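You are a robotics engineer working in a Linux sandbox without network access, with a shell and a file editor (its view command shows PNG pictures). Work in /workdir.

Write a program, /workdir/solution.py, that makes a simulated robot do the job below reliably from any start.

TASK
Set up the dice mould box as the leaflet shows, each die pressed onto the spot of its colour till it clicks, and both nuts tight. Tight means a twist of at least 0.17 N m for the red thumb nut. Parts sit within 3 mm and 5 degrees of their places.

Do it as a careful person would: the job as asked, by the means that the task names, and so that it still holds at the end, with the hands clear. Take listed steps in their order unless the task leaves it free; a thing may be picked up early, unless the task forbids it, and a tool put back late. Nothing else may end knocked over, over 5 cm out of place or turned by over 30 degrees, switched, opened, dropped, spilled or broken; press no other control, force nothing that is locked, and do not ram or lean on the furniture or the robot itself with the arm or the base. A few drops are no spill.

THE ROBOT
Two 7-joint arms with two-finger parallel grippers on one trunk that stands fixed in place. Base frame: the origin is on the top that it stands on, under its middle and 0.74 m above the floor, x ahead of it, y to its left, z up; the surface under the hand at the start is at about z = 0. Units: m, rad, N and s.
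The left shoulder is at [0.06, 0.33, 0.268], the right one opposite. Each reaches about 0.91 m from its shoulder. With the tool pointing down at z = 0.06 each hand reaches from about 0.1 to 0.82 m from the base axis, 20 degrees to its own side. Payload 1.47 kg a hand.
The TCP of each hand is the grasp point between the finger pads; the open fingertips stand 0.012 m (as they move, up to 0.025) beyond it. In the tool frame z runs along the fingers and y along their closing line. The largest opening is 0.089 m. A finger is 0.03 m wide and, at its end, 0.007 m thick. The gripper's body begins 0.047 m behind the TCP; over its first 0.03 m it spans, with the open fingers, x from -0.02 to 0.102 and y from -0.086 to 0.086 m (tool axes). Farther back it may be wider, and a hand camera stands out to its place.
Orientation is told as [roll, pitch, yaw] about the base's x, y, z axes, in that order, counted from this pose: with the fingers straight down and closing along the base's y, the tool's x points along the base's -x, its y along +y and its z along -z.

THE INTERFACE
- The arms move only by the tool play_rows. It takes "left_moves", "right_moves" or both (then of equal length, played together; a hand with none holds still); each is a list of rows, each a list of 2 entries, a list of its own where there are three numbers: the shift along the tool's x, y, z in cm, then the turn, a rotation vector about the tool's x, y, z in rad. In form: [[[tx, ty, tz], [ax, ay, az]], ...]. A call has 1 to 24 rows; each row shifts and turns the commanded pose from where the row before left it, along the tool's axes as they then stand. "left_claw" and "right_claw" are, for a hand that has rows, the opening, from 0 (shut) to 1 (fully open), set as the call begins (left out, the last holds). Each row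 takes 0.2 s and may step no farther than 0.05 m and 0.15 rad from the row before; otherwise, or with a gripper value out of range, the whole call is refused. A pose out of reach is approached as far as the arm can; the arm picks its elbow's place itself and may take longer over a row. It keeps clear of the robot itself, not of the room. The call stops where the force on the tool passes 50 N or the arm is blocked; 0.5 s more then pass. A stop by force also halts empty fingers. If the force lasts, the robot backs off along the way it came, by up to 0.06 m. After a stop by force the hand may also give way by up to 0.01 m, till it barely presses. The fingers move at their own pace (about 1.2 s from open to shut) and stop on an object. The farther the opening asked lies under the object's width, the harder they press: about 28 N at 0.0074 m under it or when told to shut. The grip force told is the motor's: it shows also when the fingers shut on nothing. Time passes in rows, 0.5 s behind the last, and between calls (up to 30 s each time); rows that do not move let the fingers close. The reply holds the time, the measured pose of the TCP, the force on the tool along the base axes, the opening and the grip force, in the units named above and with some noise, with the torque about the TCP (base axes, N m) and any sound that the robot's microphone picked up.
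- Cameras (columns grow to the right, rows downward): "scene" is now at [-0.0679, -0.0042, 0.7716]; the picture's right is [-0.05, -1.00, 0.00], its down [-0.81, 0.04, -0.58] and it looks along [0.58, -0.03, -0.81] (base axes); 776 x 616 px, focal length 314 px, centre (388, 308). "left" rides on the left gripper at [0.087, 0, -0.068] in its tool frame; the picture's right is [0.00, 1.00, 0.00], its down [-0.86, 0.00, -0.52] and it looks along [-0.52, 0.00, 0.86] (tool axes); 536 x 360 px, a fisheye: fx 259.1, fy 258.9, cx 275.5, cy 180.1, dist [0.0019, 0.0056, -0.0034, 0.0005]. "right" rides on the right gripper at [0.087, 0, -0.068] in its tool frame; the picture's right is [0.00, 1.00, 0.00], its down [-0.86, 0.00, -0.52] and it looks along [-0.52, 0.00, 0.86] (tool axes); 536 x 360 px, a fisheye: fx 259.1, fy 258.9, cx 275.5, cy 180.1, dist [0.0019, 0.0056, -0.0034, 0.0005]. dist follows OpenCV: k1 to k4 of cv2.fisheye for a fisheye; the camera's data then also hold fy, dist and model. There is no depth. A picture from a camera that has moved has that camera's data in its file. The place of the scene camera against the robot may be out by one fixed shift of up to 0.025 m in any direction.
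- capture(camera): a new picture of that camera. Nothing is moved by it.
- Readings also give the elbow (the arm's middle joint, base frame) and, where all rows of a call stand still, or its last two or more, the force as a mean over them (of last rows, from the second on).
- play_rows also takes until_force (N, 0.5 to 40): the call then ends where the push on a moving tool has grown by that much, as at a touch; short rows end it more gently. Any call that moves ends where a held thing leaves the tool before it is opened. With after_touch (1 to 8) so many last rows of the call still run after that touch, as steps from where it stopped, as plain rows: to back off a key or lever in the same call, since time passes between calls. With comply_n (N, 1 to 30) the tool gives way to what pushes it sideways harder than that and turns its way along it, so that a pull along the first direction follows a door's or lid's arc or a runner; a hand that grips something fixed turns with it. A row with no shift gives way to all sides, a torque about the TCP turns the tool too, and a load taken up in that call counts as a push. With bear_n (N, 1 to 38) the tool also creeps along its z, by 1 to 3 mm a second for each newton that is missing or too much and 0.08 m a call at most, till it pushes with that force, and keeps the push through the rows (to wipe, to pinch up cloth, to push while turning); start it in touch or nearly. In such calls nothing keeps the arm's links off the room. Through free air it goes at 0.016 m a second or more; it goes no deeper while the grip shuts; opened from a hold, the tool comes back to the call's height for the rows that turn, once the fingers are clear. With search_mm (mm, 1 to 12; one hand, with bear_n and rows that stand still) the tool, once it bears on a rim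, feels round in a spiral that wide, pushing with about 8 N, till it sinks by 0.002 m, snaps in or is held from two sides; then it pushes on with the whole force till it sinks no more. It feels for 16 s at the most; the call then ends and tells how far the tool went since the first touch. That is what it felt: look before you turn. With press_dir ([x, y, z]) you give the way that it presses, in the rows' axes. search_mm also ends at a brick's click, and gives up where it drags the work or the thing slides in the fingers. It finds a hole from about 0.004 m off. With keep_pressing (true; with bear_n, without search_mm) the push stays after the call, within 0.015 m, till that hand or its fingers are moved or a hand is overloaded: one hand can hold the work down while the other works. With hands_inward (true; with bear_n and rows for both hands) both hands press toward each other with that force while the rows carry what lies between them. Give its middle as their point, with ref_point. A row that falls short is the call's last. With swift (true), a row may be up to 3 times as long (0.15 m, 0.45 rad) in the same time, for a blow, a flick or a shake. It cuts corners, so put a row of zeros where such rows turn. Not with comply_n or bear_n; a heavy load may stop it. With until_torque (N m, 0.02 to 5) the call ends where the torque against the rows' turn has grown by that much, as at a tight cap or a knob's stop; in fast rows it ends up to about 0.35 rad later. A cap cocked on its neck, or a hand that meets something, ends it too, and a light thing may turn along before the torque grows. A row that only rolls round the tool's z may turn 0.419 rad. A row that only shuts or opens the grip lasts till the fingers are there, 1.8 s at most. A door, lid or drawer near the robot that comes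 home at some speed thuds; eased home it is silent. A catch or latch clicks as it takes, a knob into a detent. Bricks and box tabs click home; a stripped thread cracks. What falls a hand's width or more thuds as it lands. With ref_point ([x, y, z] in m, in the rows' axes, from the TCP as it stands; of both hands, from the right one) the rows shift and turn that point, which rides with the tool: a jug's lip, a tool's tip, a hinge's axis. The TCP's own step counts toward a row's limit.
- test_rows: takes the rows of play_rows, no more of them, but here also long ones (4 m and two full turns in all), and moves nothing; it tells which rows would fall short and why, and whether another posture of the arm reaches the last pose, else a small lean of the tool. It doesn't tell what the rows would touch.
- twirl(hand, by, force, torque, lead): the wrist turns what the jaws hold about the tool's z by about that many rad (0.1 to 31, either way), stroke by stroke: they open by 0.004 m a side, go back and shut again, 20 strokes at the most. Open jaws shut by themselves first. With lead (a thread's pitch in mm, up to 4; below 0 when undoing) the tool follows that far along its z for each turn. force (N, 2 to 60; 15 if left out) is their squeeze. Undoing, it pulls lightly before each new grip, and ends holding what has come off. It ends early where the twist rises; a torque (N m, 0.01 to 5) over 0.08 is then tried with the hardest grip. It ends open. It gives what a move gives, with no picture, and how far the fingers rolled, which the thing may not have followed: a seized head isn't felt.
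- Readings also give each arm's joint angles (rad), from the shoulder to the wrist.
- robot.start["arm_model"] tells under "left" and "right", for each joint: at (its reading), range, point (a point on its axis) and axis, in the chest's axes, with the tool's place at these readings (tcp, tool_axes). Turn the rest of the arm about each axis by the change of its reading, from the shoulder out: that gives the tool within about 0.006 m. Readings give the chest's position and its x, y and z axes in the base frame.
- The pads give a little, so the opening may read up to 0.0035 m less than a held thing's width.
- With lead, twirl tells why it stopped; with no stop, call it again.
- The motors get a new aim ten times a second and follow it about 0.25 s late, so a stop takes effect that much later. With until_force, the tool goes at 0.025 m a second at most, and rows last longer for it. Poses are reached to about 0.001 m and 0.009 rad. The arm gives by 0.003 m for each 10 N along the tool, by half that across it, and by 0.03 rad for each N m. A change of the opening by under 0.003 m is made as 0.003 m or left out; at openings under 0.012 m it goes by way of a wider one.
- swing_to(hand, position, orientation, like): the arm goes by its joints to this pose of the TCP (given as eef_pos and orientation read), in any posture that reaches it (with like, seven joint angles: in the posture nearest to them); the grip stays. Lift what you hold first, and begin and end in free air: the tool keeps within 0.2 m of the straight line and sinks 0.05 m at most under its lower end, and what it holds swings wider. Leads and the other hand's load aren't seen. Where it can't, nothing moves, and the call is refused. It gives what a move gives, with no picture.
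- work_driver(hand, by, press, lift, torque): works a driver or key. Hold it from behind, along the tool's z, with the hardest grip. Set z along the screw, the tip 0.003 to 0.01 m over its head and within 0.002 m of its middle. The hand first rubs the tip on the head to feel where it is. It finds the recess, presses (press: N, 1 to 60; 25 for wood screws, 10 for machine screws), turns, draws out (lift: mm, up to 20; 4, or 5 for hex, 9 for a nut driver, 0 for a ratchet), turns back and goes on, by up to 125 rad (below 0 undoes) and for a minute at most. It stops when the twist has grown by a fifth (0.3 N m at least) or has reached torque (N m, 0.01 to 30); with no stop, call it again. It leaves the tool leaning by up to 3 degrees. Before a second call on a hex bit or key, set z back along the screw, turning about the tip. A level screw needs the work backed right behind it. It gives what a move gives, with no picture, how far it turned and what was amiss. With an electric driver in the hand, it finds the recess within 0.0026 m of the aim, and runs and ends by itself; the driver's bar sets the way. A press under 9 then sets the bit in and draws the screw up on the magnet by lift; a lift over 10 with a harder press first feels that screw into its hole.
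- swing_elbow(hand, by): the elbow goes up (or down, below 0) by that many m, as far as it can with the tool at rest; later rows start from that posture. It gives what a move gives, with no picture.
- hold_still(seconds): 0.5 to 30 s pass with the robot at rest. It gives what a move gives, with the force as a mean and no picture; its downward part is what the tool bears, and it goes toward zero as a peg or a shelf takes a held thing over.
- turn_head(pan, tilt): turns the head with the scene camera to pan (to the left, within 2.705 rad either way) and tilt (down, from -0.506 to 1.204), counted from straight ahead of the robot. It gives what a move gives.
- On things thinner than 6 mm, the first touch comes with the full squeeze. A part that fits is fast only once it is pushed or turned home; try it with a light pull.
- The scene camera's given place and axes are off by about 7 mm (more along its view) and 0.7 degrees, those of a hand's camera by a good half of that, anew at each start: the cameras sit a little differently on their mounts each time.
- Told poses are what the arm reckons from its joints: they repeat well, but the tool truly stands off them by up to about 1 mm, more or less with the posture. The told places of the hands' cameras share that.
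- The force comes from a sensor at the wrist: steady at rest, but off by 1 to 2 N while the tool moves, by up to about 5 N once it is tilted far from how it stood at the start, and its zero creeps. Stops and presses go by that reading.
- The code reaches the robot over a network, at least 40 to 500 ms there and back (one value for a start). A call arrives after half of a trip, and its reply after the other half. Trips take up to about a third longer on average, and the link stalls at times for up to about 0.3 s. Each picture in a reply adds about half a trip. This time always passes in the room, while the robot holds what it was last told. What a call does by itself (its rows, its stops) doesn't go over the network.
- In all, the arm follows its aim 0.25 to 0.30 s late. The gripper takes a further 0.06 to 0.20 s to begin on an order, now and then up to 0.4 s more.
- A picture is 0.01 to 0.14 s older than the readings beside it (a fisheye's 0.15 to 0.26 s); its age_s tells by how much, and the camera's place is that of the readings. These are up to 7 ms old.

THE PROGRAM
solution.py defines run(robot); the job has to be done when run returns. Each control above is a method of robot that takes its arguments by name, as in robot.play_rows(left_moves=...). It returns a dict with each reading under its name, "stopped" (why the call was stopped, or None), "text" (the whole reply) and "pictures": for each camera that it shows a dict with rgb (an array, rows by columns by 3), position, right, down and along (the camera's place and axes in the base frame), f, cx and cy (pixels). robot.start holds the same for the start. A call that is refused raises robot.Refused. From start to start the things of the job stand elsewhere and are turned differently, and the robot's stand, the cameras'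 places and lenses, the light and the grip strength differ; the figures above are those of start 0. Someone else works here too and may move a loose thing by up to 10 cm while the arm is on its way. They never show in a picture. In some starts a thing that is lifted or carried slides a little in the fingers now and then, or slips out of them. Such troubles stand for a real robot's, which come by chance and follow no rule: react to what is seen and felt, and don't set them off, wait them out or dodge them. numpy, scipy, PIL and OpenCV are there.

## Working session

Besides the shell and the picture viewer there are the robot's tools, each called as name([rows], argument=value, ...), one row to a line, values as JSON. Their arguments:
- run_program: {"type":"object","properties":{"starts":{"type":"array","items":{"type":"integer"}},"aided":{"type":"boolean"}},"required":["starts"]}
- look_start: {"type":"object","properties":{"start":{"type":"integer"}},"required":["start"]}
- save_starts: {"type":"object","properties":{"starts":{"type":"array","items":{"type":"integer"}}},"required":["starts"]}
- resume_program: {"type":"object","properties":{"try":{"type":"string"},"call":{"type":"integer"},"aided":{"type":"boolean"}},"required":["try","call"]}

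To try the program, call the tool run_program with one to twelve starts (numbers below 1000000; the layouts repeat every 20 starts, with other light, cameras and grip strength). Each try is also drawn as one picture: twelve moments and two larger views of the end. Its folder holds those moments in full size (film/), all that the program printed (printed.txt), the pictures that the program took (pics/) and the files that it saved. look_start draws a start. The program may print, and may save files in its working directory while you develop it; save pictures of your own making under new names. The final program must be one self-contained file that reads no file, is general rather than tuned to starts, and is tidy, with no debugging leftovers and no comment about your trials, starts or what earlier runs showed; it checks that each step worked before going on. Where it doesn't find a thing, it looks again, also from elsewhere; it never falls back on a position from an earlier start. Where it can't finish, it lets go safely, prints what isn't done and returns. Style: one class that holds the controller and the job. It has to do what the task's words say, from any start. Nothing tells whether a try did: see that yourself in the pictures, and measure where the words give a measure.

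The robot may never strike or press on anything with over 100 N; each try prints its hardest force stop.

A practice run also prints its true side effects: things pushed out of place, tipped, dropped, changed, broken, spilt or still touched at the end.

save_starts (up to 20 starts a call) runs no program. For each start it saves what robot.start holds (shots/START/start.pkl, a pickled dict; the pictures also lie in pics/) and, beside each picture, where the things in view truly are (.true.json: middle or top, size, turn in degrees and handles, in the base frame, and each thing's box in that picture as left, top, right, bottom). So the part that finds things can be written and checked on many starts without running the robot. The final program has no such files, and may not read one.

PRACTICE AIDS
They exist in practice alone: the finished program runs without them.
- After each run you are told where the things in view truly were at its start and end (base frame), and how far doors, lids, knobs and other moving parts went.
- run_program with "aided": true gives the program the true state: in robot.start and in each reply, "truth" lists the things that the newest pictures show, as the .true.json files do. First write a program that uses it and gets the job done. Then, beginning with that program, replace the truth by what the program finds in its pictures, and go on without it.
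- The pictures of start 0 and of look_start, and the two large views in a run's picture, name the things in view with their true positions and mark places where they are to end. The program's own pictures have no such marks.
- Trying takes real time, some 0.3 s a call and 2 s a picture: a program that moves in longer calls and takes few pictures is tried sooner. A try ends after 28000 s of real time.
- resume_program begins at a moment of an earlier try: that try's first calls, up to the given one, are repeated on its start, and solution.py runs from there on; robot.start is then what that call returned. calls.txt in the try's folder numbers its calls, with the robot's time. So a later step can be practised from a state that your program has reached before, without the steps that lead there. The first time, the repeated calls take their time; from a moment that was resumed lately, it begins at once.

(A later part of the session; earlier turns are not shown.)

```bash
cd /workdir; cat dev/geo.py dev/parts.py
```

```text
"""Sets up the dice mould box: seven dice, four posts, four walls, the clamp frame and two nuts.

Everything is found with the hand cameras, which are first calibrated on the base's coloured spots.
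Parts that lie on their side are stood up by passing them from one hand to the other.
"""
import itertools
from types import SimpleNamespace as Bag

import cv2
import numpy as np
from scipy.spatial import ConvexHull
from scipy.spatial.transform import Rotation

MM = 1e-3
AHEAD, LEFT, UP = np.eye(3)
DOWN = np.diag([-1.0, 1.0, -1.0])
HANDS = ("left", "right")
OTHER = {"left": "right", "right": "left"}
SIDE = {"left": 1, "right": -1}
FULL_OPEN = 0.089
WRIST = 0.247
ELBOW_ROOM = 0.62
CAMERA = np.array([0.087, 0, -0.068])
MAST = np.array([-0.025, 0, 0])
JOINT_GIVE, TOOL_GIVE = 1.05e-3, 0.16e-3
SPARE_ROUNDS = 30


# ---------------------------------------------------------------------- geometry

def turn(vec):
    """Rotation matrix of a rotation vector."""
    return cv2.Rodrigues(np.array(vec, float))[0]


def turn_vec(rot):
    return Rotation.from_matrix(rot).as_rotvec()


def pose(pos=(0, 0, 0), rot=None):
    out = np.eye(4)
    out[:3, 3] = pos
    if rot is not None:
        out[:3, :3] = rot
    return out


def flat_pose(x, y, yaw, z=0.0):
    return pose((x, y, z), turn(UP * yaw))


def tool_down(pos, yaw):
    return pose(pos, turn(UP * yaw) @ DOWN)


def raised(at, by):
    return pose(UP * by) @ at


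def backed(tool, by):
    return tool @ pose(-UP * by)


def turned_about(point, rot):
    return pose(point - rot @ point, rot)


def inv(at):
    return pose(-at[:3, :3].T @ at[:3, 3], at[:3, :3].T)


def carry(at, points):
    return np.asarray(points, float) @ at[:3, :3].T + at[:3, 3]


def apart(a, b):
    """Distance and angle between two poses."""
    return norm(a[:3, 3] - b[:3, 3]), norm(turn_vec(a[:3, :3].T @ b[:3, :3]))


def wrap(angle):
    return (angle + np.pi) % (2 * np.pi) - np.pi


def heading(vec):
    return np.arctan2(vec[1], vec[0])


def norm(vec):
    return np.linalg.norm(vec, axis=-1)


def unit(vec):
    return vec / max(norm(vec), 1e-9)


def eased(count):
    share = np.arange(1, count + 1) / count
    return 0.5 * share + 0.5 * share ** 2 * (3 - 2 * share)


def ring(radius, z, count=24, phase=0.0):
    a = phase + 2 * np.pi * np.arange(count) / count
    return np.c_[radius * np.cos(a), radius * np.sin(a), np.full(count, z)]


def grid(xs, ys, zs):
    return np.array(list(itertools.product(xs, ys, zs)), float)


def box(x0, x1, y0, y1, z0, z1):
    return grid((x0, x1), (y0, y1), (z0, z1))


def box_gap(boxes, points):
    """Least distance from some boxes to some points, up to 0.04 m; below zero inside a box."""
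    low, high = boxes[:, 0::2], boxes[:, 1::2]
    points = points[((points > low.min(0) - 0.04) & (points < high.max(0) + 0.04)).all(1)][:, None]
    out = np.maximum(low - points, points - high)
    return (norm(out.clip(0)) + out.max(-1).clip(None, 0)).min(initial=0.04)


# ---------------------------------------------------------------------- the parts (sizes in mm)

def solid(colour, *pieces, step=5, spacing=2, shade=-np.inf):
    """A shape made of convex pieces given by their corners, with a cloud of points on its skin.

    step: the cloud's mesh. spacing: how many pixels apart its outline is probed in a picture.
    shade: the height under which its outline is not trusted, since a side in shade loses its colour."""
    skins, hulls = [], [ConvexHull(piece, qhull_options="QJ") for piece in pieces]
    for piece, hull in zip(pieces, hulls):
        skin = []
        for a, b, c in piece[hull.simplices]:
            n = int(2 * max(norm(a - b), norm(b - c), norm(c - a)) / step) + 1
            shares = np.argwhere(np.add.outer(np.arange(n + 1), np.arange(n + 1)) <= n) / n
            skin.append(a + shares @ [b - a, c - a])
        skin = np.vstack(skin)
        skin = skin[np.argsort(-norm((skin - piece.mean(0)) / (np.ptp(piece, axis=0) + 0.1)))]
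        skins.append(skin[np.unique(np.round(skin / step), axis=0, return_index=True)[1]])
    skins = [np.vstack(pair) for pair in zip(pieces, skins)]

    def ranges(groups):
        ends = np.cumsum([0] + [len(group) for group in groups])
        return [np.arange(a, b) for a, b in zip(ends[:-1], ends[1:])]

    return Bag(colour=colour, points=np.vstack(pieces) * MM, pieces=ranges(pieces), spacing=spacing, shade=shade * MM,
               cloud=np.vstack(skins) * MM, patches=ranges(skins), faces=[hull.equations for hull in hulls])


def finger_tip(opening):
    """How far the fingertips stand beyond the TCP."""
    return 25.4 * MM - 13.4 * MM * (opening / FULL_OPEN) ** 3


def gripper_boxes(opening):
    """The hand as boxes (x0, x1, y0, y1, z0, z1) in the tool's axes; the first four are the fingers."""
    half, tip = opening / 2 / MM, finger_tip(opening) / MM
    sides = [(-16, 16, half, half + 7, tip - 42, tip), (-8.5, 8.5, half, half + 12.5, tip - 42, tip - 11),
             (-17, 17, half, half + 20, tip - 54, tip - 40), (-17, 17, 0, max(half + 29, 50), -60, tip - 54)]
    sides = [b for x0, x1, y0, y1, *z in sides for b in ((x0, x1, y0, y1, *z), (x0, x1, -y1, -y0, *z))]
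    body = [(-24, 24, -56, 56, -62, -44), (-39, 39, -56, 56, -150, -58), (30, 113, -17, 17, -115, -64),
            (-61, -30, -15, 15, -136, -82), (-48, 48, -48, 48, -290, -150)]
    return np.array(sides + body) * MM


def resting(shape, rot, period, spread=(5, 5, 0.3, 0, 0, 0.3), floor=0.0, look=None):
    """A way of lying on the table: its pose over the origin, how firm it is and the outline to look for."""
    points = shape.points @ rot.T
    middle = (points.min(0) + points.max(0)) / 2
    return Bag(pose=pose([-middle[0], -middle[1], floor - points[:, 2].min()], rot), look=look or shape, spread=spread,
               yaws=np.arange(0, period, min(0.26, CELL / norm(shape.points[:, :2]).max())))


def make_part(shape, spins, ends, width, tips, turns, rests, pinches, entry, offsets=((0, 0),), leans=(0,), crown=(0, 0)):
    """spins, ends: its symmetries. width, tips, turns, offsets, leans: its grips from above when upright.

    pinches: (point, closing line, width, extra cost) for other poses. entry: how deep it goes into its seat.
    crown: how far the fingers are apart to press on it, and how far under its top they then bear."""
    middle = (shape.points.min(0) + shape.points.max(0)) / 2 * UP
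    flips = [np.eye(4), turned_about(middle, turn(AHEAD * np.pi))][:ends]
    grips = [tool_down([x * MM, y * MM, tips * MM + finger_tip(width * MM)], np.radians(yaw))
             @ turned_about(UP * 0.017, turn(LEFT * lean)) for lean in leans for x, y in offsets for yaw in turns]
    return Bag(shape=shape, middle=middle, flips=flips, spins=[flat_pose(0, 0, 2 * np.pi * k / spins) for k in range(spins)],
               width=width * MM, grips=grips, rests=rests, entry=entry * MM, crown=(crown[0] * MM, 2 * middle[2] - crown[1] * MM),
               pinches=[(np.array(p) * MM, across, w * MM, cost) for p, across, w, cost in pinches])


def make_die(colour, fold, height, rings, pinch, width):
    """A die on its foot. rings: (radius, share of the height, phase in degrees) of the head's corners."""
    head = [ring(r, 14.5 + share * height, fold, np.radians(phase)) for r, share, phase in rings]
    head = np.vstack(head + [[[0, 0, 14.5], [0, 0, 14.5 + height]]])
    shape = solid(colour, head, np.vstack([ring(8.7, 0), ring(8.7, 9), ring(2.9, 14, 8)]),
                  np.vstack([ring(2.9, 14, 8), ring(2.9, 17.5, 8)]))
    rests = []
    for roll in np.arange(6) * np.pi / 3 / fold:
        corners = head[head[:, 2] > 15] @ turn(UP * roll).T
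        rim = 9 if (corners[:, 0] < 8.7).all() else 0
        pitch = np.pi / 2 - np.arctan2(corners[:, 0] - 8.7, corners[:, 2] - rim).max()
        rests.append(resting(shape, turn(LEFT * pitch) @ turn(UP * roll), 2 * np.pi, (5, 5, 0.4, 0.15, 0.03, 0.3)))
    rests = [rests, [resting(shape, np.eye(3), 2 * np.pi / fold)]]
    flat_top = rings[-1][1] == 1
    if flat_top:
        rests.append([resting(shape, turn(AHEAD * np.pi), 2 * np.pi / fold)])
    waist = 14.5 + (height if flat_top else height / 2)
    turns = pinch + 90 + np.arange(0, 360, 180 / fold if fold % 2 else 360 / fold)
    pinches = [((0, 0, -1), None, 17.6, 0), ((0, 0, 9), None, 19, 7), ((0, 0, waist + 4), None, 21, 7)]
    radius, share, phase = rings[-1]
    slope = (1 - share) * height / ring(radius, 0, fold, np.radians(phase - pinch))[:, 0].max()
    return make_part(shape, 24, 1, width, waist - 7.5, turns, rests, pinches, 5, crown=(0, 0) if flat_top else (8, 4 * slope))


def make_wall(length):
    shape, over_rack = (solid("glass", box(-length / 2, length / 2, -2, 2, low, 50)) for low in (0, 9))
    rests = [[resting(shape, np.eye(3), np.pi, (5, 5, 0.5, 0, 0, 0.1), 5 * MM, over_rack)],
             [resting(shape, turn(AHEAD * np.pi / 2), np.pi)]]
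    pinches = [((x, 0, 25), UP, 50, 0) for x in (-39, 39)] + [((0, 0, 25), UP, 50, 7), ((0, 0, 25), LEFT, 4, 7)]
    return make_part(shape, 2, 2, 4, 35, (0, 180), rests, pinches, 50, leans=(0, 0.35, -0.35))


def make_post():
    shape = solid("black", box(-9.9, 9.9, -9.9, 9.9, 0, 56.6))
    rests = [[resting(shape, np.eye(3), np.pi / 2)], [resting(shape, turn(LEFT * np.pi / 2), np.pi)]]
    pinches = [((0, 0, z), across, 20.2, cost) for across in (AHEAD, LEFT)
               for z, cost in ((2, 0.3), (14, 0), (42.6, 0), (54.6, 0.3), (28.3, 7))]
    return make_part(shape, 4, 2, 20.2, 38, (0, 90, 180, 270), rests, pinches, 7)


def make_frame():
    ends = [np.vstack([box(s * 67, s * 86, -56, 56, 0, 10), box(s * 86, s * 116, -11, 11, 0, 10)]) for s in (1, -1)]
    shape = solid("teal", box(-86, 86, 37.5, 56, 0, 10), box(-86, 86, -56, -37.5, 0, 10), *ends, step=8)
    bars = [(0, 46.75), (0, -46.75)]
    return make_part(shape, 2, 2, 18.2, 1.5, (0, 180), [[resting(shape, np.eye(3), np.pi)]],
                     [((x, y, 5), across, w, 3) for x, y in bars for across, w in ((LEFT, 18.2), (UP, 10))], 24, bars)


def make_nut():
    shape = solid("red", np.vstack([ring(12.6, 0), ring(12.6, 12.5)]))
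    rests = [[resting(shape, np.eye(3), 0.1)], [resting(shape, turn(LEFT * np.pi / 2), np.pi)]]
    return make_part(shape, 12, 2, 25.2, 2.5, range(0, 360, 30), rests, [((0, 0, 6.25), None, 25.2, 0)], 8, crown=(12, 0))


TEN_SIDED = (5, 23.0, [(11.4, 0.447, 0), (11.4, 0.553, 36)], 18, 21.7)
PARTS = {
    "frame": make_frame(), "long wall": make_wall(138), "short wall": make_wall(78),
    "post": make_post(), "nut": make_nut(),
    "red": make_die("red", 3, 16.7, [(11.6, 1, 0)], 0, 17.3),
    "orange": make_die("orange", 3, 27.4, [(12.85, 1 / 3, 0), (12.85, 2 / 3, 60)], 30, 22.6),
    "yellow": make_die("yellow", 4, 24.0, [(11.9, 0.5, 0)], 45, 17.0),
    "green": make_die("green", *TEN_SIDED),
    "pink": make_die("pink", *TEN_SIDED),
    "blue": make_die("blue", 3, 23.0, [(7.66, 0.127, 0), (10.83, 1 / 3, 37.8), (10.83, 1 / 3, -37.8),
                                       (10.83, 2 / 3, 22.2), (10.83, 2 / 3, 97.8), (7.66, 0.873, 60)], 30, 21.5),
    "purple": make_die("purple", 5, 25.0, [(11.0, 0.276, 0), (11.0, 0.724, 36)], 18, 21.3),
}

# The mould base, in its own axes from the middle of its underside.
BASE_TOP = 14.1
SPOTS = {"green": (48, 18), "yellow": (16, 18), "orange": (-16, 18), "red": (-48, 18),
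         "purple": (34, -16), "blue": (0, -16), "pink": (-34, -16)}
SPOT_SHAPES = {colour: solid(colour, ring(13, BASE_TOP, 32) + [x, y, 0]) for colour, (x, y) in SPOTS.items()}
PLATE = solid("white", box(-119.4, 119.4, -64.4, 64.4, 0.6, BASE_TOP - 0.2), step=8, spacing=4, shade=13)
RODS = solid("white", *[box(x - 3, x + 3, -3, 3, BASE_TOP, 88) for x in (-104, 104)])
RACK = solid("white", box(-135, 135, -45, 45, 0, 14), step=8, spacing=6)
SLOTS = {kind: [pose([x * MM, y * MM, 0]) for y in (28, -28)] for kind, x in (("long wall", -50), ("short wall", 85))}
THREAD_PITCH = 1.0
THREAD_LENGTH = 6.0
NUT_TORQUE = 0.23

# The leaflet on its stand, from the table under the middle of its lower edge, facing along x.
SHEET = pose([0, 0, 6], turn(LEFT * np.radians(-120)))
LEAFLET = solid("white", *[carry(SHEET, box(a, a + 99, b, b + 105, 0, 5)) for a in (0, 99, 198) for b in (-210, -105, 0, 105)],
                step=12, spacing=10)
STAND = solid("white", np.vstack([box(-200, 3, -213, 213, 0, 8), box(-152, -145, -213, 213, 264, 265)]), step=11)

# The leaflet's steps; each seat is (part, x, y, z, yaw in degrees) on the base.
STEPS = [
    [(colour, *SPOTS[colour], BASE_TOP, 0) for colour in ("green", "yellow", "orange", "red")],
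    [(colour, *SPOTS[colour], BASE_TOP, 0) for colour in ("purple", "blue", "pink")],
    [("post", x, y, 7.3, 0) for x in (75, -75) for y in (45, -45)],
    [("long wall", 0, y, 14, 0) for y in (45, -45)],
    [("short wall", x, 0, 14, 90) for x in (75, -75)],
    [("frame", 0, 0, 64, 0)],
    [("nut", x, 0, 80, 0) for x in (104, -104)],
]

# Where each hand waits and looks at the table from: distance and bearing from its shoulder, height and tilt.
PARK = (0.32, 40, 0.34)
STATIONS = [(0.42, 18, 0.32, 20), (0.5, -15, 0.32, 0), (0.44, -30, 0.32, 20), (0.3, -45, 0.33, 0), (0.32, 40, 0.33, 0)]
MORE_STATIONS = [(0.55, 12, 0.32, -10), (0.6, -20, 0.32, -15), (0.5, -42, 0.32, -10), (0.3, -10, 0.34, -15), (0.25, 35, 0.34, -15)]
```

```bash
cd /workdir; cat dev/ctl.py
```

```text
class MouldBoxJob:
    """The controller and the job. A step that goes wrong raises RuntimeError and is tried again."""

    def __init__(self, robot):
        self.robot, self.now = robot, robot.start
        self.arms = {hand: self.describe_arm(hand) for hand in HANDS}
        self.steps = [[Bag(kind=kind, pose=flat_pose(x * MM, y * MM, np.radians(yaw), z * MM), filled=None, doubtful=False, misses=0)
                       for kind, x, y, z, yaw in step] for step in STEPS]
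        self.seats = [seat for step in self.steps for seat in step]
        self.base = self.leaflet = self.rack = self.table = self.free_table = None
        self.loose, self.misses, self.postures, self.clicks, self.tight = [], [], {}, 0, False

    def describe_arm(self, hand):
        model = {k: np.array(v, float) for k, v in self.now["arm_model"][hand].items()}
        chest = pose(self.now["chest position"], np.array(self.now["chest axes"]).T)
        return Bag(zero=model["at"], limits=model["range"], points=carry(chest, model["point"]),
                   axes=model["axis"] @ chest[:3, :3].T, tool=chest @ pose(model["tcp"], model["tool_axes"].T),
                   aim=self.tool(hand), opening=FULL_OPEN, load=None, retreat=None, eye=np.zeros(7), gain=None)

    # ------------------------------------------------------------------ readings

    def tool(self, hand):
        rot = Rotation.from_euler("xyz", self.now[hand + "_orientation"]).as_matrix() @ DOWN
        return pose(self.now[hand + "_eef_pos"], rot)

    def joints(self, hand):
        return np.array(self.now[hand + "_joint angles"])

    def width(self, hand):
        return self.now[hand + "_grip_width"]

    def force(self, hand):
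        return np.array(self.now.get(hand + "_mean force", self.now[hand + "_wrist_force"]))

    # ------------------------------------------------------------------ kinematics

    def forward(self, hand, q):
        """Tool pose at these joint angles, with each joint's point and axis."""
        arm = self.arms[hand]
        rot, shift, points, axes = np.eye(3), np.zeros(3), [], []
        for point, axis, angle in zip(arm.points, arm.axes, q - arm.zero):
            points.append(rot @ point + shift)
            axes.append(rot @ axis)
            rot = rot @ turn(axis * angle)
            shift = points[-1] - rot @ point
        return pose(shift, rot) @ arm.tool, np.array(points), np.array(axes)

    def posture(self, hand, target):
        """Joint angles, elbow up, that reach a tool pose with the forearm clear of the leaflet; else None."""
        key = hand, (np.round(target, 4) + 0.0).tobytes()
        if key not in self.postures:
            self.postures[key] = self.solve(hand, target)
        q, forearm = self.postures[key]
        if q is not None and self.leaflet is not None:
            local = np.c_[carry(inv(self.leaflet), forearm) / MM, np.ones(len(forearm))]
            if (local @ STAND.faces[0].T).max(1).min() < 60:
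                return None
        return q

    def solve(self, hand, target):
        """Joint angles for a tool pose, with room to spare at each joint, and points along the forearm."""
        arm = self.arms[hand]
        wrist = target[:3, 3] - WRIST * target[:3, 2] - arm.points[0]
        if not 0.1 < norm(wrist) < 0.73 or abs(wrist[1] + arm.points[0, 1]) > max(ELBOW_ROOM, abs(target[1, 3]) + 0.02):
            return None, None
        q = np.array([heading(wrist) * np.sign(arm.axes[0, 2]), 0.2, 0, 1.7, 0, 1.3, 0])
        tool, _, axes = self.forward(hand, q)
        twist = tool[:3, :3].T @ target[:3, :3]
        q[6] = np.arctan2(twist[1, 0] - twist[0, 1], twist[0, 0] + twist[1, 1]) * np.sign(axes[6] @ tool[:3, 2])
        free = [0, 1, 3, 4, 5, 6]
        for _ in range(25):
            tool, points, axes = self.forward(hand, q)
            error = np.r_[target[:3, 3] - tool[:3, 3], 0.3 * cv2.Rodrigues(target[:3, :3] @ tool[:3, :3].T)[0][:, 0]]
            if norm(error) < 3e-4:
                q[6] = wrap(q[6])
                inside = (q > arm.limits[:, 0] + 0.12).all() and (q < arm.limits[:, 1] - 0.12).all()
                forearm = np.linspace(points[3], points[5], 8)
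                clear = all(norm(forearm[:, :2] - foot[:2]).min() > room
                            for foot, room in ((self.arms[OTHER[hand]].points[0], 0.2), (MAST, 0.11)))
                return q if inside and clear and q[3] > 0.5 and q[5] > 0.15 else None, forearm
            jac = np.c_[np.cross(axes, tool[:3, 3] - points), 0.3 * axes][free].T
            step = jac.T @ np.linalg.solve(jac @ jac.T + 1e-4 * np.eye(6), error)
            q[free] += step / max(1, abs(step).max() / 0.5)
        return None, None

    # ------------------------------------------------------------------ clearance

    def seated(self, but=None):
        """The parts on the base, as (shape, pose) pairs."""
        return [(PARTS[seat.kind].shape, self.base @ seat.filled) for seat in self.seats
                if seat.filled is not None and seat is not but]

    def obstacles(self, but=None):
        """Points on all that a hand must not touch, but for one loose part or seat."""
        things = [(PARTS[thing.kind].shape, thing.pose) for thing in self.loose if thing is not but]
        if self.base is not None:
            things += [(PLATE, self.base), (RODS, self.base)] + self.seated(but)
        if self.leaflet is not None:
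            things.append((STAND, self.leaflet))
        if self.rack is not None:
            things.append((RACK, self.rack))
        columns = [(arm.points[0] * [1, 1, 0], 0.07, 0.34) for arm in self.arms.values()] + [(MAST, 0.06, 0.7)]
        return np.vstack([carry(at, shape.cloud) for shape, at in things]
                         + [foot + ring(radius, z) for foot, radius, top in columns for z in np.arange(0, top, 0.02)])

    @staticmethod
    def hand_cloud(opening):
        return np.vstack([grid(*[np.linspace(a, b, int((b - a) / (0.005 if k < 6 else 0.016)) + 2) for a, b in limits.reshape(3, 2)])
                          for k, limits in enumerate(gripper_boxes(opening))])

    @staticmethod
    def clearance(tool, opening, points, load=None):
        """Room between a hand, with what it carries, and some points or the table."""
        boxes = gripper_boxes(opening)
        if load is not None:
            held = carry(load.hold, PARTS[load.kind].shape.points)
            boxes = np.vstack([boxes, np.c_[held.min(0), held.max(0)].ravel()])
        lowest = tool[2, 3] + np.minimum(boxes[4:, 0::2] * tool[2, :3], boxes[4:, 1::2] * tool[2, :3]).sum(1).min()
        return min(box_gap(boxes, carry(inv(tool), points)), lowest)

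    def strain(self, hand, tool, opening, points, room=5 * MM, load=None):
        """How awkward it is for a hand to come to a pose along its fingers; infinite if it cannot."""
        q = self.posture(hand, tool)
        if q is None or self.posture(hand, backed(tool, 0.06)) is None:
            return np.inf
        gap = self.clearance(tool, opening, points, load)
        return (0.2 * abs(q[6]) + 3 * max(abs(q[6]) - 2.4, 0) + 4 * max(0.8 - q[3], 0) + 3 * max(0.55 - q[5], 0)
                + 30 * max(0.18 - backed(tool, WRIST)[2, 3], 0) + 1.5 * max(1 - gap / room, 0) + 2 * max(-gap / MM, 0))

    # ------------------------------------------------------------------ motion

    def call(self, control, **arguments):
        """Works one of the robot's controls and takes its readings; gives the reason if it stopped early."""
        try:
            self.now = getattr(self.robot, control)(**arguments)
        except self.robot.Refused as refusal:
            raise RuntimeError(f"{control} was refused: {refusal}") from None
        self.clicks += any(sound in str(self.now.get("heard")) for sound in ("snap", "click"))
        stop = self.now["stopped"] or ""
        for hand, arm in self.arms.items():
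            if "left the tool" in stop and hand + " hand" in stop:
                arm.load = None
        return stop

    def rows(self, hand, poses):
        """The rows that lead a hand through some poses, as an argument for the robot."""
        steps = [inv(a) @ b for a, b in zip([self.arms[hand].aim] + poses, poses)]
        return {hand + "_moves": [[(step[:3, 3] * 100).tolist(), turn_vec(step[:3, :3]).tolist()] for step in steps]}

    def in_reach(self, hand, poses):
        """Asks the robot whether the arm, as it stands now, can follow some poses."""
        try:
            return "fall short" not in self.robot.test_rows(**self.rows(hand, poses[::-(len(poses) // 24 + 1)][::-1]))["text"]
        except self.robot.Refused:
            return False

    def play(self, hand, poses, opening=None, expect="as was asked", **options):
        """Plays one row for each pose; tells whether they ended early, for a reason with the words expected."""
        arm = self.arms[hand]
        if opening is not None:
            arm.opening = opening
            options[hand + "_claw"] = float(np.clip(opening / FULL_OPEN, 0, 1))
        while poses:
            trail = [arm.aim] + poses[:24]
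            stop = self.call("play_rows", **self.rows(hand, poses[:24]), **options)
            shift, angle = apart(self.tool(hand), trail[-1])
            astray = (shift > 2.5 * MM or angle > 0.03) and norm(self.force(hand)) < 3
            arm.aim = self.tool(hand) if stop or astray else trail[-1]
            if not stop and astray and shift > 0.02:
                stop = "the arm was blocked short of its way"
            if stop and ("left the tool" in stop or expect not in stop):
                if "blocked" in stop:
                    arm.retreat = trail[max(np.argmin([sum(apart(at, arm.aim)) for at in trail]) - 3, 0)]
                raise RuntimeError(stop)
            if stop:
                return True
            poses = (self.line(arm.aim, poses[24]) if astray and poses[24:] else poses[24:25]) + poses[25:]
        return False

    @staticmethod
    def line(start, end, step=0.035):
        """Poses along the straight way, eased at both ends."""
        rot, shift = turn_vec(start[:3, :3].T @ end[:3, :3]), end[:3, 3] - start[:3, 3]
        count = int(np.ceil(1.25 * max(norm(shift) / step, norm(rot) / 0.13, 1e-3)))
        return [pose(start[:3, 3] + s * shift, start[:3, :3] @ turn(s * rot)) for s in eased(count)]

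    def move(self, hand, target, step=0.035, **options):
        return self.play(hand, self.line(self.arms[hand].aim, target, step), **options)

    def lift(self, hand, by, step=0.035, **options):
        return self.move(hand, raised(self.arms[hand].aim, by), step, **options)

    def grip(self, hand, opening):
        self.play(hand, [self.arms[hand].aim], opening)

    def trim(self, hand, target):
        """Nudges the aim till the measured pose is at the target."""
        for within in (0.4 * MM, 0.6 * MM, 0.9 * MM):
            tool, aim = self.tool(hand), self.arms[hand].aim
            off, rot = target[:3, 3] - tool[:3, 3], turn_vec(target[:3, :3] @ tool[:3, :3].T)
            if norm(off * [1, 1, 0.4]) < within and norm(rot) < 0.01:
                break
            self.move(hand, pose(aim[:3, 3] + 0.6 * off, turn(0.6 * rot) @ aim[:3, :3]))

    def swing(self, hand, target):
        """Goes by the joints to a pose in free air, into the usual posture."""
        orientation = Rotation.from_matrix(target[:3, :3] @ DOWN).as_euler("xyz")
        stop = self.call("swing_to", hand=hand, position=target[:3, 3].tolist(),
                         orientation=orientation.tolist(), like=self.posture(hand, target).tolist())
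        self.arms[hand].aim = self.tool(hand) if stop else target
        if stop:
            raise RuntimeError(stop)

    def sweep(self, hand, start, end, q0, q1, bulge, step):
        """Poses along a bowed line, turned the way that the joints go from q0 to q1."""
        ends = [turn_vec(self.forward(hand, q)[0][:3, :3].T @ at[:3, :3]) for q, at in ((q0, start), (q1, end))]

        def at(s):
            rot = self.forward(hand, q0 + s * (q1 - q0))[0][:3, :3] @ turn((1 - s) * ends[0] + s * ends[1])
            return pose(start[:3, 3] + s * (end[:3, 3] - start[:3, 3]) + 4 * s * (1 - s) * bulge, rot)

        probe = [at(s) for s in np.linspace(0, 1, 9)]
        rate = 8 * np.max([apart(a, b) for a, b in zip(probe, probe[1:])], 0)
        return [at(s) for s in eased(int(np.ceil(1.25 * max(rate[0] / step, rate[1] / 0.14, 1e-3))))]

    def limb(self, hand, q):
        """Points along an arm, from the elbow to the TCP."""
        tool, points, _ = self.forward(hand, q)
        return np.vstack([np.linspace(points[3], points[5], 9), np.linspace(points[5], tool[:3, 3], 6)])

    def arm_gap(self, hand, q):
        """How far an arm at these joint angles is from the other one."""
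        return norm(self.limb(hand, q)[:, None] - self.limb(OTHER[hand], self.joints(OTHER[hand]))).min()

    def face(self, hand, target):
        """Swings a parked arm round towards a low pose, since rows alone would let its elbow sag aside."""
        arm = self.arms[hand]
        outward = SIDE[hand] * np.degrees(heading(backed(target, WRIST)[:3, 3] - arm.points[0]))
        if apart(arm.aim, self.station(hand, *PARK))[0] < 0.01 and target[2, 3] < 0.22 and outward < 15:
            arc = [self.station(hand, PARK[0], bearing, 0.36) for bearing in np.linspace(PARK[1], max(outward, -60), 5)]
            if all(q is not None and self.arm_gap(hand, q) > 0.22 for q in (self.posture(hand, at) for at in arc)):
                self.swing(hand, arc[-1])

    def routes(self, hand, target, opening):
        """Ways to a pose, the lowest and straightest first, each with the room that it leaves."""
        arm, other = self.arms[hand], OTHER[hand]
        start, q0, q1 = arm.aim, self.posture(hand, arm.aim), self.posture(hand, target)
        if q0 is None or abs(q0[6] - self.joints(hand)[6]) > 2.5:
            q0 = self.joints(hand)
        points = np.vstack([self.obstacles(), carry(self.tool(other), self.hand_cloud(self.width(other)))])
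        across = unit(np.cross(UP, target[:3, 3] - start[:3, 3]))
        heights, bulges = (0.07, 0.1, 0.12, 0.14, 0.17, 0.2, 0.25, 0.33, 0.38), (0, 0.06, -0.06, 0.13, -0.13, 0.22, -0.22)
        slants = (0, 1)[:1 + (max(start[2, 2], target[2, 2]) > -0.98)]
        for height, bulge, slant in sorted(itertools.product(heights, bulges, slants), key=lambda w: w[0] + 0.6 * abs(w[1]) + 0.12 * w[2]):
            a, b = ((backed if slant else raised)(at, max(height - at[2, 3], 0)) for at in (start, target))
            path = self.sweep(hand, a, b, q0, q1, bulge * across, 0.04 if arm.load else 0.047)
            gap = min(self.clearance(at, opening, points, arm.load) for at in [a] + path)
            if gap > 2 * MM and all(self.posture(hand, at) is not None for at in path[1:-1:2]):
                yield Bag(gap=gap, poses=self.line(start, a) * int(start[2, 3] < height) + path + self.line(b, target) * int(target[2, 3] < height))

    def travel(self, hand, target, opening=None):
        """Goes to a pose by the lowest way that clears everything and that the arm can follow."""
        if self.posture(hand, target) is None:
            raise RuntimeError("a pose is out of reach")
        if np.dot(apart(self.arms[hand].aim, target), (1, 0.1)) < 4 * MM:
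            return self.move(hand, target, opening=opening)
        self.face(hand, target)
        tight, doubtful = [], []
        for route in self.routes(hand, target, max(self.width(hand), opening or 0)):
            if route.gap < (18 if self.arms[hand].load else 14) * MM:
                tight.append(route)
            elif len(doubtful) < 20 and self.in_reach(hand, route.poses):
                return self.play(hand, route.poses, opening)
            else:
                doubtful.append(route)
        tight.sort(key=lambda route: -route.gap)
        if not tight + doubtful:
            raise RuntimeError("no clear way to go")
        self.play(hand, next((route for route in tight[:20] if self.in_reach(hand, route.poses)), (doubtful + tight)[0]).poses, opening)

    def station(self, hand, radius, outward, z, tilt=0.0):
        """A tool pose by its distance and bearing from the shoulder; tilt leans the camera's view outward."""
        shoulder = flat_pose(*self.arms[hand].points[0, :2], SIDE[hand] * np.radians(outward))
        return shoulder @ pose([radius, 0, z], turn(-LEFT * np.radians(tilt))) @ tool_down([0, 0, 0], np.pi)

    def park(self, hand):
        """Takes a hand out of the other's way and sets its elbow right."""
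        target = self.station(hand, *PARK)
        if apart(self.arms[hand].aim, target)[0] > 0.01:
            self.travel(hand, target)
        if abs(self.joints(hand) - self.posture(hand, target)).max() > 0.45:
            self.swing(hand, target)
```

```bash
cd /workdir; cat dev/see.py
```

```text
    # ------------------------------------------------------------------ looking

    def look(self, hand):
        """A picture from a hand, balanced in colour, with the hand itself blanked out."""
        arm = self.arms[hand]
        self.call("hold_still", seconds=0.5)
        data = self.robot.capture(camera=hand)["pictures"][hand]
        rgb = data["rgb"].astype(np.float32) / 255
        if arm.gain is None:
            hue, sat, val = np.moveaxis(cv2.cvtColor(rgb, cv2.COLOR_RGB2HSV), -1, 0)
            wood = rgb[(hue > 20) & (hue < 65) & (sat > 0.17) & (sat < 0.6) & (val > 0.3)]
            tint = np.median(wood / wood[:, 1:2], 0) if len(wood) > 3000 else WOOD
            arm.gain = np.clip(WOOD / tint, 0.9, 1.1).astype(np.float32)
        rgb *= arm.gain
        rows, columns = np.indices(rgb.shape[:2])
        clear = (np.hypot(columns - data["cx"], rows - data["cy"]) < 1.02 * data["f"]) & (rows < data["cy"] + 0.43 * data["f"])
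        cam = self.mounted(Bag(
            hand=hand, rgb=rgb, hsv=cv2.cvtColor(rgb, cv2.COLOR_RGB2HSV), masks={}, dist=np.array(data["dist"]),
            told=pose(data["position"], np.array([data["right"], data["down"], data["along"]]).T),
            lens=np.array([data["f"], data["fy"]]), centre=np.array([data["cx"], data["cy"]]),
            tool=self.tool(hand), opening=self.width(hand), frame=np.pad(clear[4:-4, 4:-4], 4).astype(np.float32)))
        return self.without_fingers(cam)

    def mounted(self, cam, eye=None):
        """The picture with its camera's mount corrected by a shift, a turn and a zoom."""
        eye = self.arms[cam.hand].eye if eye is None else eye
        return Bag(**{**vars(cam), "pose": cam.told @ pose(eye[:3], turn(eye[3:6])), "focal": cam.lens * (1 + eye[6]), "levels": {}})

    def without_fingers(self, cam):
        corners = np.vstack([box(*finger) for finger in gripper_boxes(cam.opening)[:4]])
        cam.clear = cam.frame
        margin = 1 if self.arms[cam.hand].eye.any() else 22
        return hiding(cam, [(Bag(cloud=corners, patches=np.arange(32).reshape(4, 8)), cam.tool)], margin)

    def look_from(self, hand, view, opening=0.0):
        self.travel(hand, view, opening)
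        return self.look(hand)

    def find_leaflet(self, cams):
        """The leaflet is a leaning white sheet with teal pictures, with bare table before it."""
        sheet, pictures, beside = (carry(SHEET, grid(up, across, (0,))) * MM for up, across in (
            ((15, 60, 130, 200, 270), np.linspace(-195, 195, 9)), ((25, 40, 55), np.linspace(-170, 170, 18)), ((15, 60), (-228, 228))))
        before = grid((10,), np.linspace(-190, 190, 12), (0,)) * MM
        probes = [("white", 0.5, sheet), ("table", -1, sheet), ("teal", 1.5, pictures), ("table", 1, before), ("table", 0.4, beside)]
        found = find_pattern(lambda colour, z: evidence(cams, colour, z), probes, np.radians(np.arange(0, 360, 3)))[0]
        if found.score > 1.2:
            self.leaflet = fit(cams, [LEAFLET], found.pose, (6, 6, 0, 0, 0, 0.03), reaches=(12, 9, 6, 3)).pose

    def find_base(self, cams):
        """The base is told by its pattern of colours, of the spots or of the dice on them, on a white plate."""
        probes = [(seat.kind, 1 / 7, seat.pose[:3, 3] + ring(6 * MM, 0 if seat.filled is None else 26 * MM, 3))
                  for seat in self.seats if seat.kind in SPOTS]
        probes.append(("white", 0.3, grid((-110, 110), (-55, -25, 25, 55), (BASE_TOP,)) * MM))
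        found = find_pattern(lambda colour, z: evidence(cams, colour, z), probes, np.radians(np.arange(0, 360, 4)))[0]
        self.base = found.pose if found.score > 0.6 else self.base

    def find_table(self, cams):
        """Maps how far the table reaches and how much bare room there is at each place on it."""
        cams = [hiding(cam, [(LEAFLET, self.leaflet)] * (self.leaflet is not None)) for cam in cams]
        bare = np.min([evidence(cams, "table", z) for z in (0.0, 0.012)], 0) > 0.7
        self.free_table = cv2.distanceTransform(np.pad(bare[1:-1, 1:-1], 1).astype(np.uint8), cv2.DIST_L2, 5) * CELL
        places = np.argwhere(self.free_table > 0.015)[:, ::-1]
        self.table = cv2.dilate(paint(np.zeros(bare.shape, np.float32), places, [slice(None)] * (len(places) > 0)), np.ones((9, 9)))

    def find_rack(self, cams):
        """The rack is a white slab with the walls that are still needed in its slots."""
        cams = [hiding(cam, [(PLATE, self.base)] + [(LEAFLET, self.leaflet)] * (self.leaflet is not None)) for cam in cams]
        probes = [("white", 1, grid(np.linspace(-127, 127, 7), (-38, 0, 38), (14,)) * MM),
                  ("white", -0.4, grid(np.linspace(-120, 120, 7), (-54, 54), (14,)) * MM),
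                  ("white", -0.2, grid((-143, 143), (-30, 0, 30), (14,)) * MM),
                  ("glass", -0.5, grid((28, 37), (-28, 28), (24, 42)) * MM)]
        for kind, slots in SLOTS.items():
            along = grid(np.linspace(-0.9, 0.9, 9) * PARTS[kind].shape.points[:, 0].max(), (0,), (24 * MM, 42 * MM))
            probes.append(("glass", 0.5 if self.needed(kind) else -0.3, np.vstack([carry(slot, along) for slot in slots])))
        found = find_pattern(lambda colour, z: evidence(cams, colour, z) * self.table, probes, np.radians(np.arange(0, 360, 2)))[0]
        if found.score > 0.6:
            near = self.closest(cams, carry(found.pose, RACK.points))
            self.rack = fit(near, [RACK], found.pose, (4, 4, 0, 0, 0, 0.03), reaches=(9, 6, 3, 2)).pose

    def views_of(self, hand, point, wanted):
        """Reachable, clear camera poses at a point, for each wanted (yaw, height, offset, tilt)."""
        toward = (point - self.arms[hand].points[0]) * [1, 1, 0]
        points = self.obstacles()
        for yaw, height, offset, tilt in wanted:
            view = tool_down(point + UP * height, heading(toward) + np.pi + yaw) @ pose([*offset, 0], turn([*tilt, 0]))
            for short, higher in sorted(itertools.product(np.arange(0, 0.13, 0.02), np.arange(0, 0.1, 0.03)), key=sum):
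                at = pose(UP * higher - unit(toward) * short) @ view
                if self.posture(hand, at) is not None and self.clearance(at, 0.03, points) > 0.02:
                    yield at
                    break

    def calibrate(self, hand, far):
        """Finds the camera's true mount, and the base, from near views of the spots and some far ones."""
        wanted = [(0, 0.2, (0, 0), (0, 0)), (-0.8, 0.15, (-0.03, 0.03), (0.25, 0)), (-1.7, 0.13, (-0.02, -0.02), (0, 0)),
                  (0, 0.12, (-0.03, 0), (0, 0.25)), (0.8, 0.15, (-0.03, -0.03), (-0.25, 0)), (1.7, 0.13, (-0.02, 0.02), (0, 0))]
        near = [self.look_from(hand, view, 0.06) for view in self.views_of(hand, self.base[:3, 3], wanted)]
        spots, cams, views = list(SPOT_SHAPES.values()), [], []
        for cam in near + [cam for cam in far if cam.hand == hand]:
            shift = np.median([slide(cam, spot, self.base, 30)[1] for spot in spots], 0)
            found = fit([cam], spots, pose(shift) @ self.base, (8, 8, 8, 0.02, 0.02, 0.08), reaches=(9, 6, 4, 3, 2))
            if found.score > 0.5 and found.seen > 0.4:
                cams.append(cam)
                views.append(Bag(**{key: np.vstack([getattr(p, key) for p in found.pairs]) for key in ("place", "normal", "edge")}))
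        if len(cams) < 4:
            raise RuntimeError("the spots of the base cannot be seen well")

        def base(x):
            return self.base @ flat_pose(x[7], x[8], x[9], x[10])

        def residual(x):
            sways = [pose(s[:3]) @ turned_about(cam.tool[:3, 3], turn(s[3:])) for cam, s in zip(cams, x[11:].reshape(-1, 6))]
            return np.concatenate([misfit(self.mounted(cam, x[:7]), s @ base(x), v) for cam, v, s in zip(cams, views, sways)])

        spread = np.r_[[0.01] * 3, [0.02] * 3, 0.005, 0.03, 0.03, 0.1, 0.4 * MM, ([0.4 * MM] * 3 + [0.002] * 3) * len(cams)]
        x = np.zeros(len(spread))
        for scale in (20, 5, 1.5, 0.8):
            x = settle(residual, x, spread, scale)
        self.arms[hand].eye = x[:7]
        self.base = base(x * (np.arange(len(x)) != 10))
        return near

    def probes_of(self, rest):
        """Points in and round a resting part, to look for it in the maps."""
        skin = carry(rest.pose, rest.look.points)
        levels = np.arange(0.006, 0.07, 0.006)
        levels = levels[(levels > skin[:, 2].min()) & (levels < skin[:, 2].max())]
        levels = levels if len(levels) else [skin[:, 2].mean()]
        points = grid(*[np.arange(-n, n + 1) * 2 * MM for n in (abs(skin[:, :2]).max(0) / 2 / MM).astype(int) + 7], levels)
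        local = np.c_[carry(inv(rest.pose), points) / MM, np.ones(len(points))]
        depth = np.min([(local @ faces.T).max(1) for faces in rest.look.faces], 0)
        inside, outside = points[depth < max(depth.min() + 0.1, -1.5)], points[(depth > 6) & (depth < 11)]
        choose = np.random.default_rng(0).permutation
        ends = outside[abs(outside[:, 1]) <= abs(inside[:, 1]).max()]
        return [(rest.look.colour, weight, choose(some)[:40]) for weight, some in ((1, inside), (-0.6, outside), (-0.4, ends))]

    def fit_resting(self, cams, kind, rests, near, yaws, reach, count):
        """The best fit of a part that rests near a place; so many ways of lying are tried with either end ahead."""
        tries = []
        for rest, yaw in itertools.product(rests, yaws):
            spot = near @ flat_pose(0, 0, yaw)
            slid = [slide(cam, rest.look, spot @ rest.pose, reach) for cam in cams]
            tries.append(Bag(score=sum(score for score, _ in slid), rest=rest, yaw=yaw,
                             spot=pose(np.median([shift for _, shift in slid], 0)) @ spot))
        tries.sort(key=lambda t: -t.score)
        fits = []
        for sign in (1, -1):
            for t in [t for t in tries if sign * np.cos(t.yaw - tries[0].yaw) > 0][:count]:
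                axes = pose(carry(t.spot @ t.rest.pose, PARTS[kind].middle), t.spot[:3, :3])
                found = fit(cams, [t.rest.look], t.spot @ t.rest.pose, t.rest.spread, axes, (5, 3, 2, 2))
                fits.append(Bag(kind=kind, pose=found.pose, score=found.score, rests=rests, views=[]))
        return max(fits, key=lambda f: f.score)

    @staticmethod
    def closest(cams, points, count=3):
        """The pictures that show some points best."""
        def worth(cam):
            return sample(cam.clear, project(cam, points)).mean() ** 2 / norm(points.mean(0) - cam.pose[:3, 3])
        return sorted(cams, key=worth, reverse=True)[:count]

    def needed(self, kind):
        return sum(seat.kind == kind and seat.filled is None for seat in self.seats)

    def candidates(self, kind, rests, level):
        """Places where a part may rest in a certain way. Upright walls stand in the rack; all else is clear of it."""
        if kind in SLOTS and rests is PARTS[kind].rests[0]:
            return [Bag(score=0.6, pose=self.rack @ slot) for slot in SLOTS[kind] if self.rack is not None]
        slabs = [(inv(at), shape.points[:, :2].max(0) - 6 * MM) for shape, at in ((PLATE, self.base), (RACK, self.rack)) if at is not None]
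        peaks = find_pattern(level, self.probes_of(rests[0]), rests[0].yaws, self.needed(kind) + 2)
        return [peak for peak in peaks if peak.score > 0.15 and all(
            (abs(carry(into @ peak.pose @ rests[0].pose, PARTS[kind].shape.cloud)[:, :2]) < half).all(1).mean() < 0.15 for into, half in slabs)]

    def take_stock(self, cams):
        """Finds the loose parts in some pictures."""
        fixed = [(LEAFLET, self.leaflet)] * (self.leaflet is not None)
        fixed += self.seated() + [(shape, self.base) for shape in SPOT_SHAPES.values()]
        views, self.loose = [hiding(cam, fixed, 3) for cam in cams], []
        for kind, part in PARTS.items():
            maps, found, mine = {}, [], []

            def level(colour, z):
                return maps[z] if z in maps else maps.setdefault(z, evidence(views, colour, z) * self.table)

            for rests in part.rests if self.needed(kind) else ():
                for peak in self.candidates(kind, rests, level):
                    near = self.closest(views, carry(peak.pose @ rests[0].pose, rests[0].look.points))
                    thing = self.fit_resting(near, kind, rests, peak.pose, (0, np.pi)[:1 + (len(rests) > 1)], 2, 3)
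                    found.append(Bag(**vars(thing), peak=peak.score))
            for thing in sorted(found, key=lambda t: -t.score - 0.5 * t.peak):
                cloud = carry(thing.pose, part.shape.cloud)
                bounds = np.c_[part.shape.points.min(0), part.shape.points.max(0)].reshape(1, 6)
                wanted = len(mine) < self.needed(kind) + (thing.score > 0.4 and kind not in SLOTS)
                if wanted and all(box_gap(bounds, carry(inv(t.pose), cloud)) > 0 for t in mine):
                    mine.append(thing)
            self.loose += mine
            views = [hiding(cam, [(part.shape, t.pose) for t in mine if t.score > 0.3], 1) for cam in views]

    def tour(self, stations):
        """Pictures of the table from both hands."""
        cams = []
        for hand in HANDS:
            self.park(OTHER[hand])
            for view in (self.station(hand, *station) for station in stations):
                if self.posture(hand, view) is not None:
                    cams.append(self.look_from(hand, view))
            self.park(hand)
        return cams

    def fit_base(self, cams, spread):
        """The base's pose by what shows of it; None if it is not seen where it was thought to be."""
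        frame = next(seat for seat in self.seats if seat.kind == "frame")
        covers = self.seated(frame) + [(PARTS[arm.load.kind].shape, self.tool(hand) @ arm.load.hold)
                                       for hand, arm in self.arms.items() if arm.load]
        if frame.filled is None:
            marks, at = [PLATE, *SPOT_SHAPES.values()], np.eye(4)
        else:
            marks, at, covers = [PARTS["frame"].shape], frame.filled, [c for c in covers if c[0].colour == "red"]
        found = fit([hiding(cam, covers) for cam in cams], marks, self.base @ at, spread, reaches=(9, 6, 3, 2))
        if found.visible < 20:
            return self.base
        return found.pose @ inv(at) if found.agree > 0.33 * found.visible else None

    def refit_base(self, cams, spread=2.0):
        found = self.fit_base(cams, (spread, spread, 0, 0, 0, spread / 100))
        self.base = self.base if found is None else found
        return found is not None

    def frame_is_on(self, cams):
        """Whether the frame lies level on the posts; in that place it can only do so with the rods in its holes."""
        seat = next(seat for seat in self.seats if seat.kind == "frame")
        found = fit(cams, [PARTS["frame"].shape], self.base @ seat.pose, (4, 4, 2, 0.03, 0.03, 0.04), reaches=(12, 9, 6, 3, 2))
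        return found.score > 0.3 and (abs(found.x) < (8 * MM, 8 * MM, 3 * MM, 0.04, 0.04, 0.08)).all()

    def check_posts(self, cams):
        """Frees the seats of posts whose tops no longer show there."""
        for seat in self.seats:
            if seat.kind == "post" and seat.filled is not None and self.needed("frame"):
                top = carry(self.base @ seat.pose, grid((-4, 0, 4), (-4, 0, 4), (54,)) * MM)
                views = [(cam, project(cam, top)) for cam in self.closest(cams, top, 7)]
                dark = [sample(colour_mask(cam, "dark") + colour_mask(cam, "teal") * (not self.needed("short wall")), at).mean()
                        for cam, at in views if sample(cam.clear, at).min() > 0.99]
                if sum(share < 0.5 for share in dark) > 1:
                    seat.filled = None

    def fit_anyhow(self, cams, kind, place):
        """The best fit of a part in any pose near a place; lying on the table or on the base comes first."""
        part = PARTS[kind]
        resting_poses = [self.fit_resting(cams, kind, rests, flat_pose(*place[:2], 0, floor * MM), rests[0].yaws[::2], 14, 2).pose
                         for rests in part.rests for floor in (0, BASE_TOP)]
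        fits = []
        for guesses, shift, tilt, worth in ((resting_poses, 1.5, 0.08, 1.15), (guess_anyhow(cams, part.shape, place), 3, 0.2, 1)):
            for guess in guesses:
                found = fit(cams, [part.shape], guess, (3, 3, shift, tilt, tilt, 0.2), pose(carry(guess, part.middle)), (6, 4, 3, 2))
                fits.append(Bag(**vars(found), worth=worth * found.agree * found.score))
        return max(fits, key=lambda found: found.worth)

    def hunt(self, kind, cams):
        """Looks closely for a part that lies askew or on top of something; tells whether it found one."""
        part = PARTS[kind]
        shape, blur = part.shape, min(norm(part.shape.points - part.middle).max() / 3, 0.015) / CELL
        views = [self.alone(hiding(cam, [(LEAFLET, self.leaflet)] * (self.leaflet is not None)), kind) for cam in cams]
        levels = np.arange(0.006, 0.08, 0.012)
        maps = np.array([cv2.GaussianBlur(evidence(views, shape.colour, z), (0, 0), blur) for z in levels])
        maps *= self.table
        for _ in range(3):
            k, i, j = np.unravel_index(maps.argmax(), maps.shape)
            place = np.array([MAP_X[i], MAP_Y[j], levels[k]])
            if maps[k, i, j] < 0.1:
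                break
            maps[:, max(i - 8, 0):i + 9, max(j - 8, 0):j + 9] = 0
            hand = min(HANDS, key=lambda hand: abs(norm(place[:2] - self.arms[hand].points[0, :2]) - 0.4))
            wanted = [(yaw, 0.14, (0.02, side), (0, 0)) for yaw, side in ((0, 0), (-1.7, 0.03), (1.7, -0.03))]
            near = [self.look_from(hand, view, 0.06) for view in self.views_of(hand, place, wanted)]
            self.park(hand)
            near = [self.unsure_behind(cam, kind) for cam in near + self.closest(cams, place[None], 4 - len(near))]
            found = self.fit_anyhow(near, kind, place)
            if found.score > 0.3:
                self.loose.append(Bag(kind=kind, pose=found.pose, score=found.score, rests=None, views=near))
                return True
        return False

    def survey(self, kind, cams=None, wary=False):
        """Finds the base and the loose parts afresh. Parts of a kind that do not show are hunted and looked
        for from elsewhere; wary: what seems to lie flat on the table is not trusted either."""
        cams = cams or self.tour(STATIONS)
        for stations in (MORE_STATIONS, None):
            self.find_leaflet(cams)
            if not self.refit_base(self.closest(cams, carry(self.base, PLATE.points)), 4):
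                self.find_base(cams)
                self.refit_base(self.closest(cams, carry(self.base, PLATE.points)), 6)
            seat = self.next_seat()
            if seat and seat.kind == "frame" and self.frame_is_on(self.closest(cams, carry(self.base, PLATE.points))):
                seat.filled, kind = seat.pose, "nut"
            self.check_posts(cams)
            self.find_table(cams)
            self.find_rack(cams)
            self.take_stock(cams)
            kind = "post" if self.needed("post") and "wall" in kind else kind
            ranked = sorted(self.things(kind), key=lambda thing: thing.score)
            self.loose = [thing for thing in self.loose if thing.kind != kind] + ranked[wary:]
            if len(self.things(kind)) >= self.needed(kind) or self.hunt(kind, cams):
                break
            self.loose += ranked[:wary]
            if stations is None or self.things(kind):
                break
            cams = cams + self.tour(stations)

    def things(self, kind):
        return [thing for thing in self.loose if thing.kind == kind and thing.score > 0.2]

    def alone(self, cam, kind, thing=None):
        """The picture without the things that might be taken for a part of a kind."""
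        colour = PARTS[kind].shape.colour
        alike = (colour, "teal", "green", "blue") if colour == "glass" else (colour, "glass") if colour == "teal" else (colour,)
        known = [(PARTS[t.kind].shape, t.pose) for t in self.loose if t is not thing and t.score > 0.2]
        known += self.seated() + [(spot, self.base) for spot in SPOT_SHAPES.values()]
        return hiding(cam, [(shape, at) for shape, at in known if shape.colour in alike])

    def unsure_behind(self, cam, kind, thing=None):
        """The picture without all known things, but for where the colour of a part shows before them."""
        others = [(PARTS[t.kind].shape, t.pose) for t in self.loose if t is not thing and t.score > 0.2] + self.seated()
        cam = self.alone(cam, kind, thing)
        return Bag(**{**vars(cam), "clear": np.maximum(hiding(cam, others, 1).clear, cam.clear * colour_mask(cam, PARTS[kind].shape.colour))})

    def inspect(self, hand, thing):
        """Finds a loose part's pose anew from close by."""
        part = PARTS[thing.kind]
        cams, middle = thing.views + [self.alone(self.look(hand), thing.kind, thing)], carry(thing.pose, part.middle)
        if thing.rests:
            found = Bag(score=-1)
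            for rests in sorted(part.rests, key=lambda rests: rests is not thing.rests):
                if found.score < 0.5:
                    tried = self.fit_resting(cams, thing.kind, rests, pose(middle * [1, 1, 0]), rests[0].yaws, 12, 4 + len(rests))
                    found = tried if tried.score > found.score + 0.08 else found
            thing.rests = found.rests
        else:
            found = fit(cams, [part.shape], thing.pose, (2, 2, 2, 0.1, 0.1, 0.1), pose(middle))
        thing.pose, thing.score = found.pose, found.score
        if thing.score < (0.35 if thing.rests else 0.25):
            raise RuntimeError(f"the {thing.kind} part is not where it was")

    def side_view(self, hand):
        """A picture of a hand's load over the base, taken from the side by the other hand, in a list; or none."""
        other, load, tool = OTHER[hand], self.arms[hand].load, self.tool(hand)
        middle, points = carry(tool @ load.hold, PARTS[load.kind].middle), self.obstacles()
        best = Bag(cost=9)
        for bearing, distance, yaw in itertools.product(np.arange(24) * np.pi / 12, (0.24, 0.3, 0.38), (-0.9, -0.45, 0, 0.45, 0.9)):
            ray = turn(UP * bearing) @ [0.82, 0, 0.57]
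            rot = turn(UP * bearing) @ turn(LEFT * 0.45) @ turn(UP * (np.pi + yaw)) @ DOWN
            view = pose(middle + distance * ray - rot @ CAMERA, rot)
            cost = 8 * (0.82 - abs(ray @ tool[:3, 1])) + 8 * distance + 0.7 * abs(yaw)
            if cost < best.cost and self.posture(other, view) is not None:
                gap = self.arm_gap(other, self.posture(other, view))
                cost += self.strain(other, view, 0.06, points, 25 * MM) + 100 * max(0.2 - gap, 0)
                best = Bag(cost=cost, view=view) if cost < best.cost and gap > 0.16 else best
        if best.cost == 9:
            return []
        cam = self.look_from(other, best.view, 0.06)
        self.park(other)
        corners = np.vstack([box(*piece) for piece in gripper_boxes(self.width(hand))[:-1]])
        cam = hiding(cam, [(Bag(cloud=corners, patches=np.arange(len(corners)).reshape(-1, 8)), tool)])
        seen = self.fit_base([cam], (1.5, 1.5, 1.5, 0.003, 0.003, 0.003))
        return [cam if seen is None else Bag(**{**vars(cam), "pose": self.base @ inv(seen) @ cam.pose})]

    def refit_load(self, hand, cams):
        """Finds how a part sits in the fingers; tells whether that is sure. One picture cannot show how a small part slid."""
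        load, tool = self.arms[hand].load, self.tool(hand)
        if self.width(hand) < 0.6 * load.width:
            self.arms[hand].load = None
            raise RuntimeError(f"the {load.kind} part has slipped out")
        across, tilt, pitch = (0.7, 0.04, 0.04) if load.kind in SPOTS else (0.2, 0.004, 0.01)
        cams, axes = [self.alone(cam, load.kind) for cam in cams], tool @ pose(UP * 0.017)

        def fitted(x, z, pitch, reaches, drop=0.0):
            return fit(cams, [PARTS[load.kind].shape], raised(tool @ load.hold, -drop), (x, across, z, tilt, pitch, tilt), axes, reaches)

        depth_shows = cams[1:] or load.kind == "frame"
        found = fitted(1.5, 1.5 if depth_shows else 0.1, pitch, (6, 3, 2))
        if not depth_shows and (found.score < 0.3 or abs(found.x[0]) > 2.2 * MM):
            return False
        if depth_shows:
            slid = max((fitted(4, 5, 0.2, (12, 8, 5, 3, 2), drop) for drop in (0, 8 * MM)), key=lambda slid: slid.score)
            found = slid if slid.score > found.score + 0.08 else found
        if found.score > 0.2:
            load.hold = inv(tool) @ found.pose
        return found.score > 0.2
```

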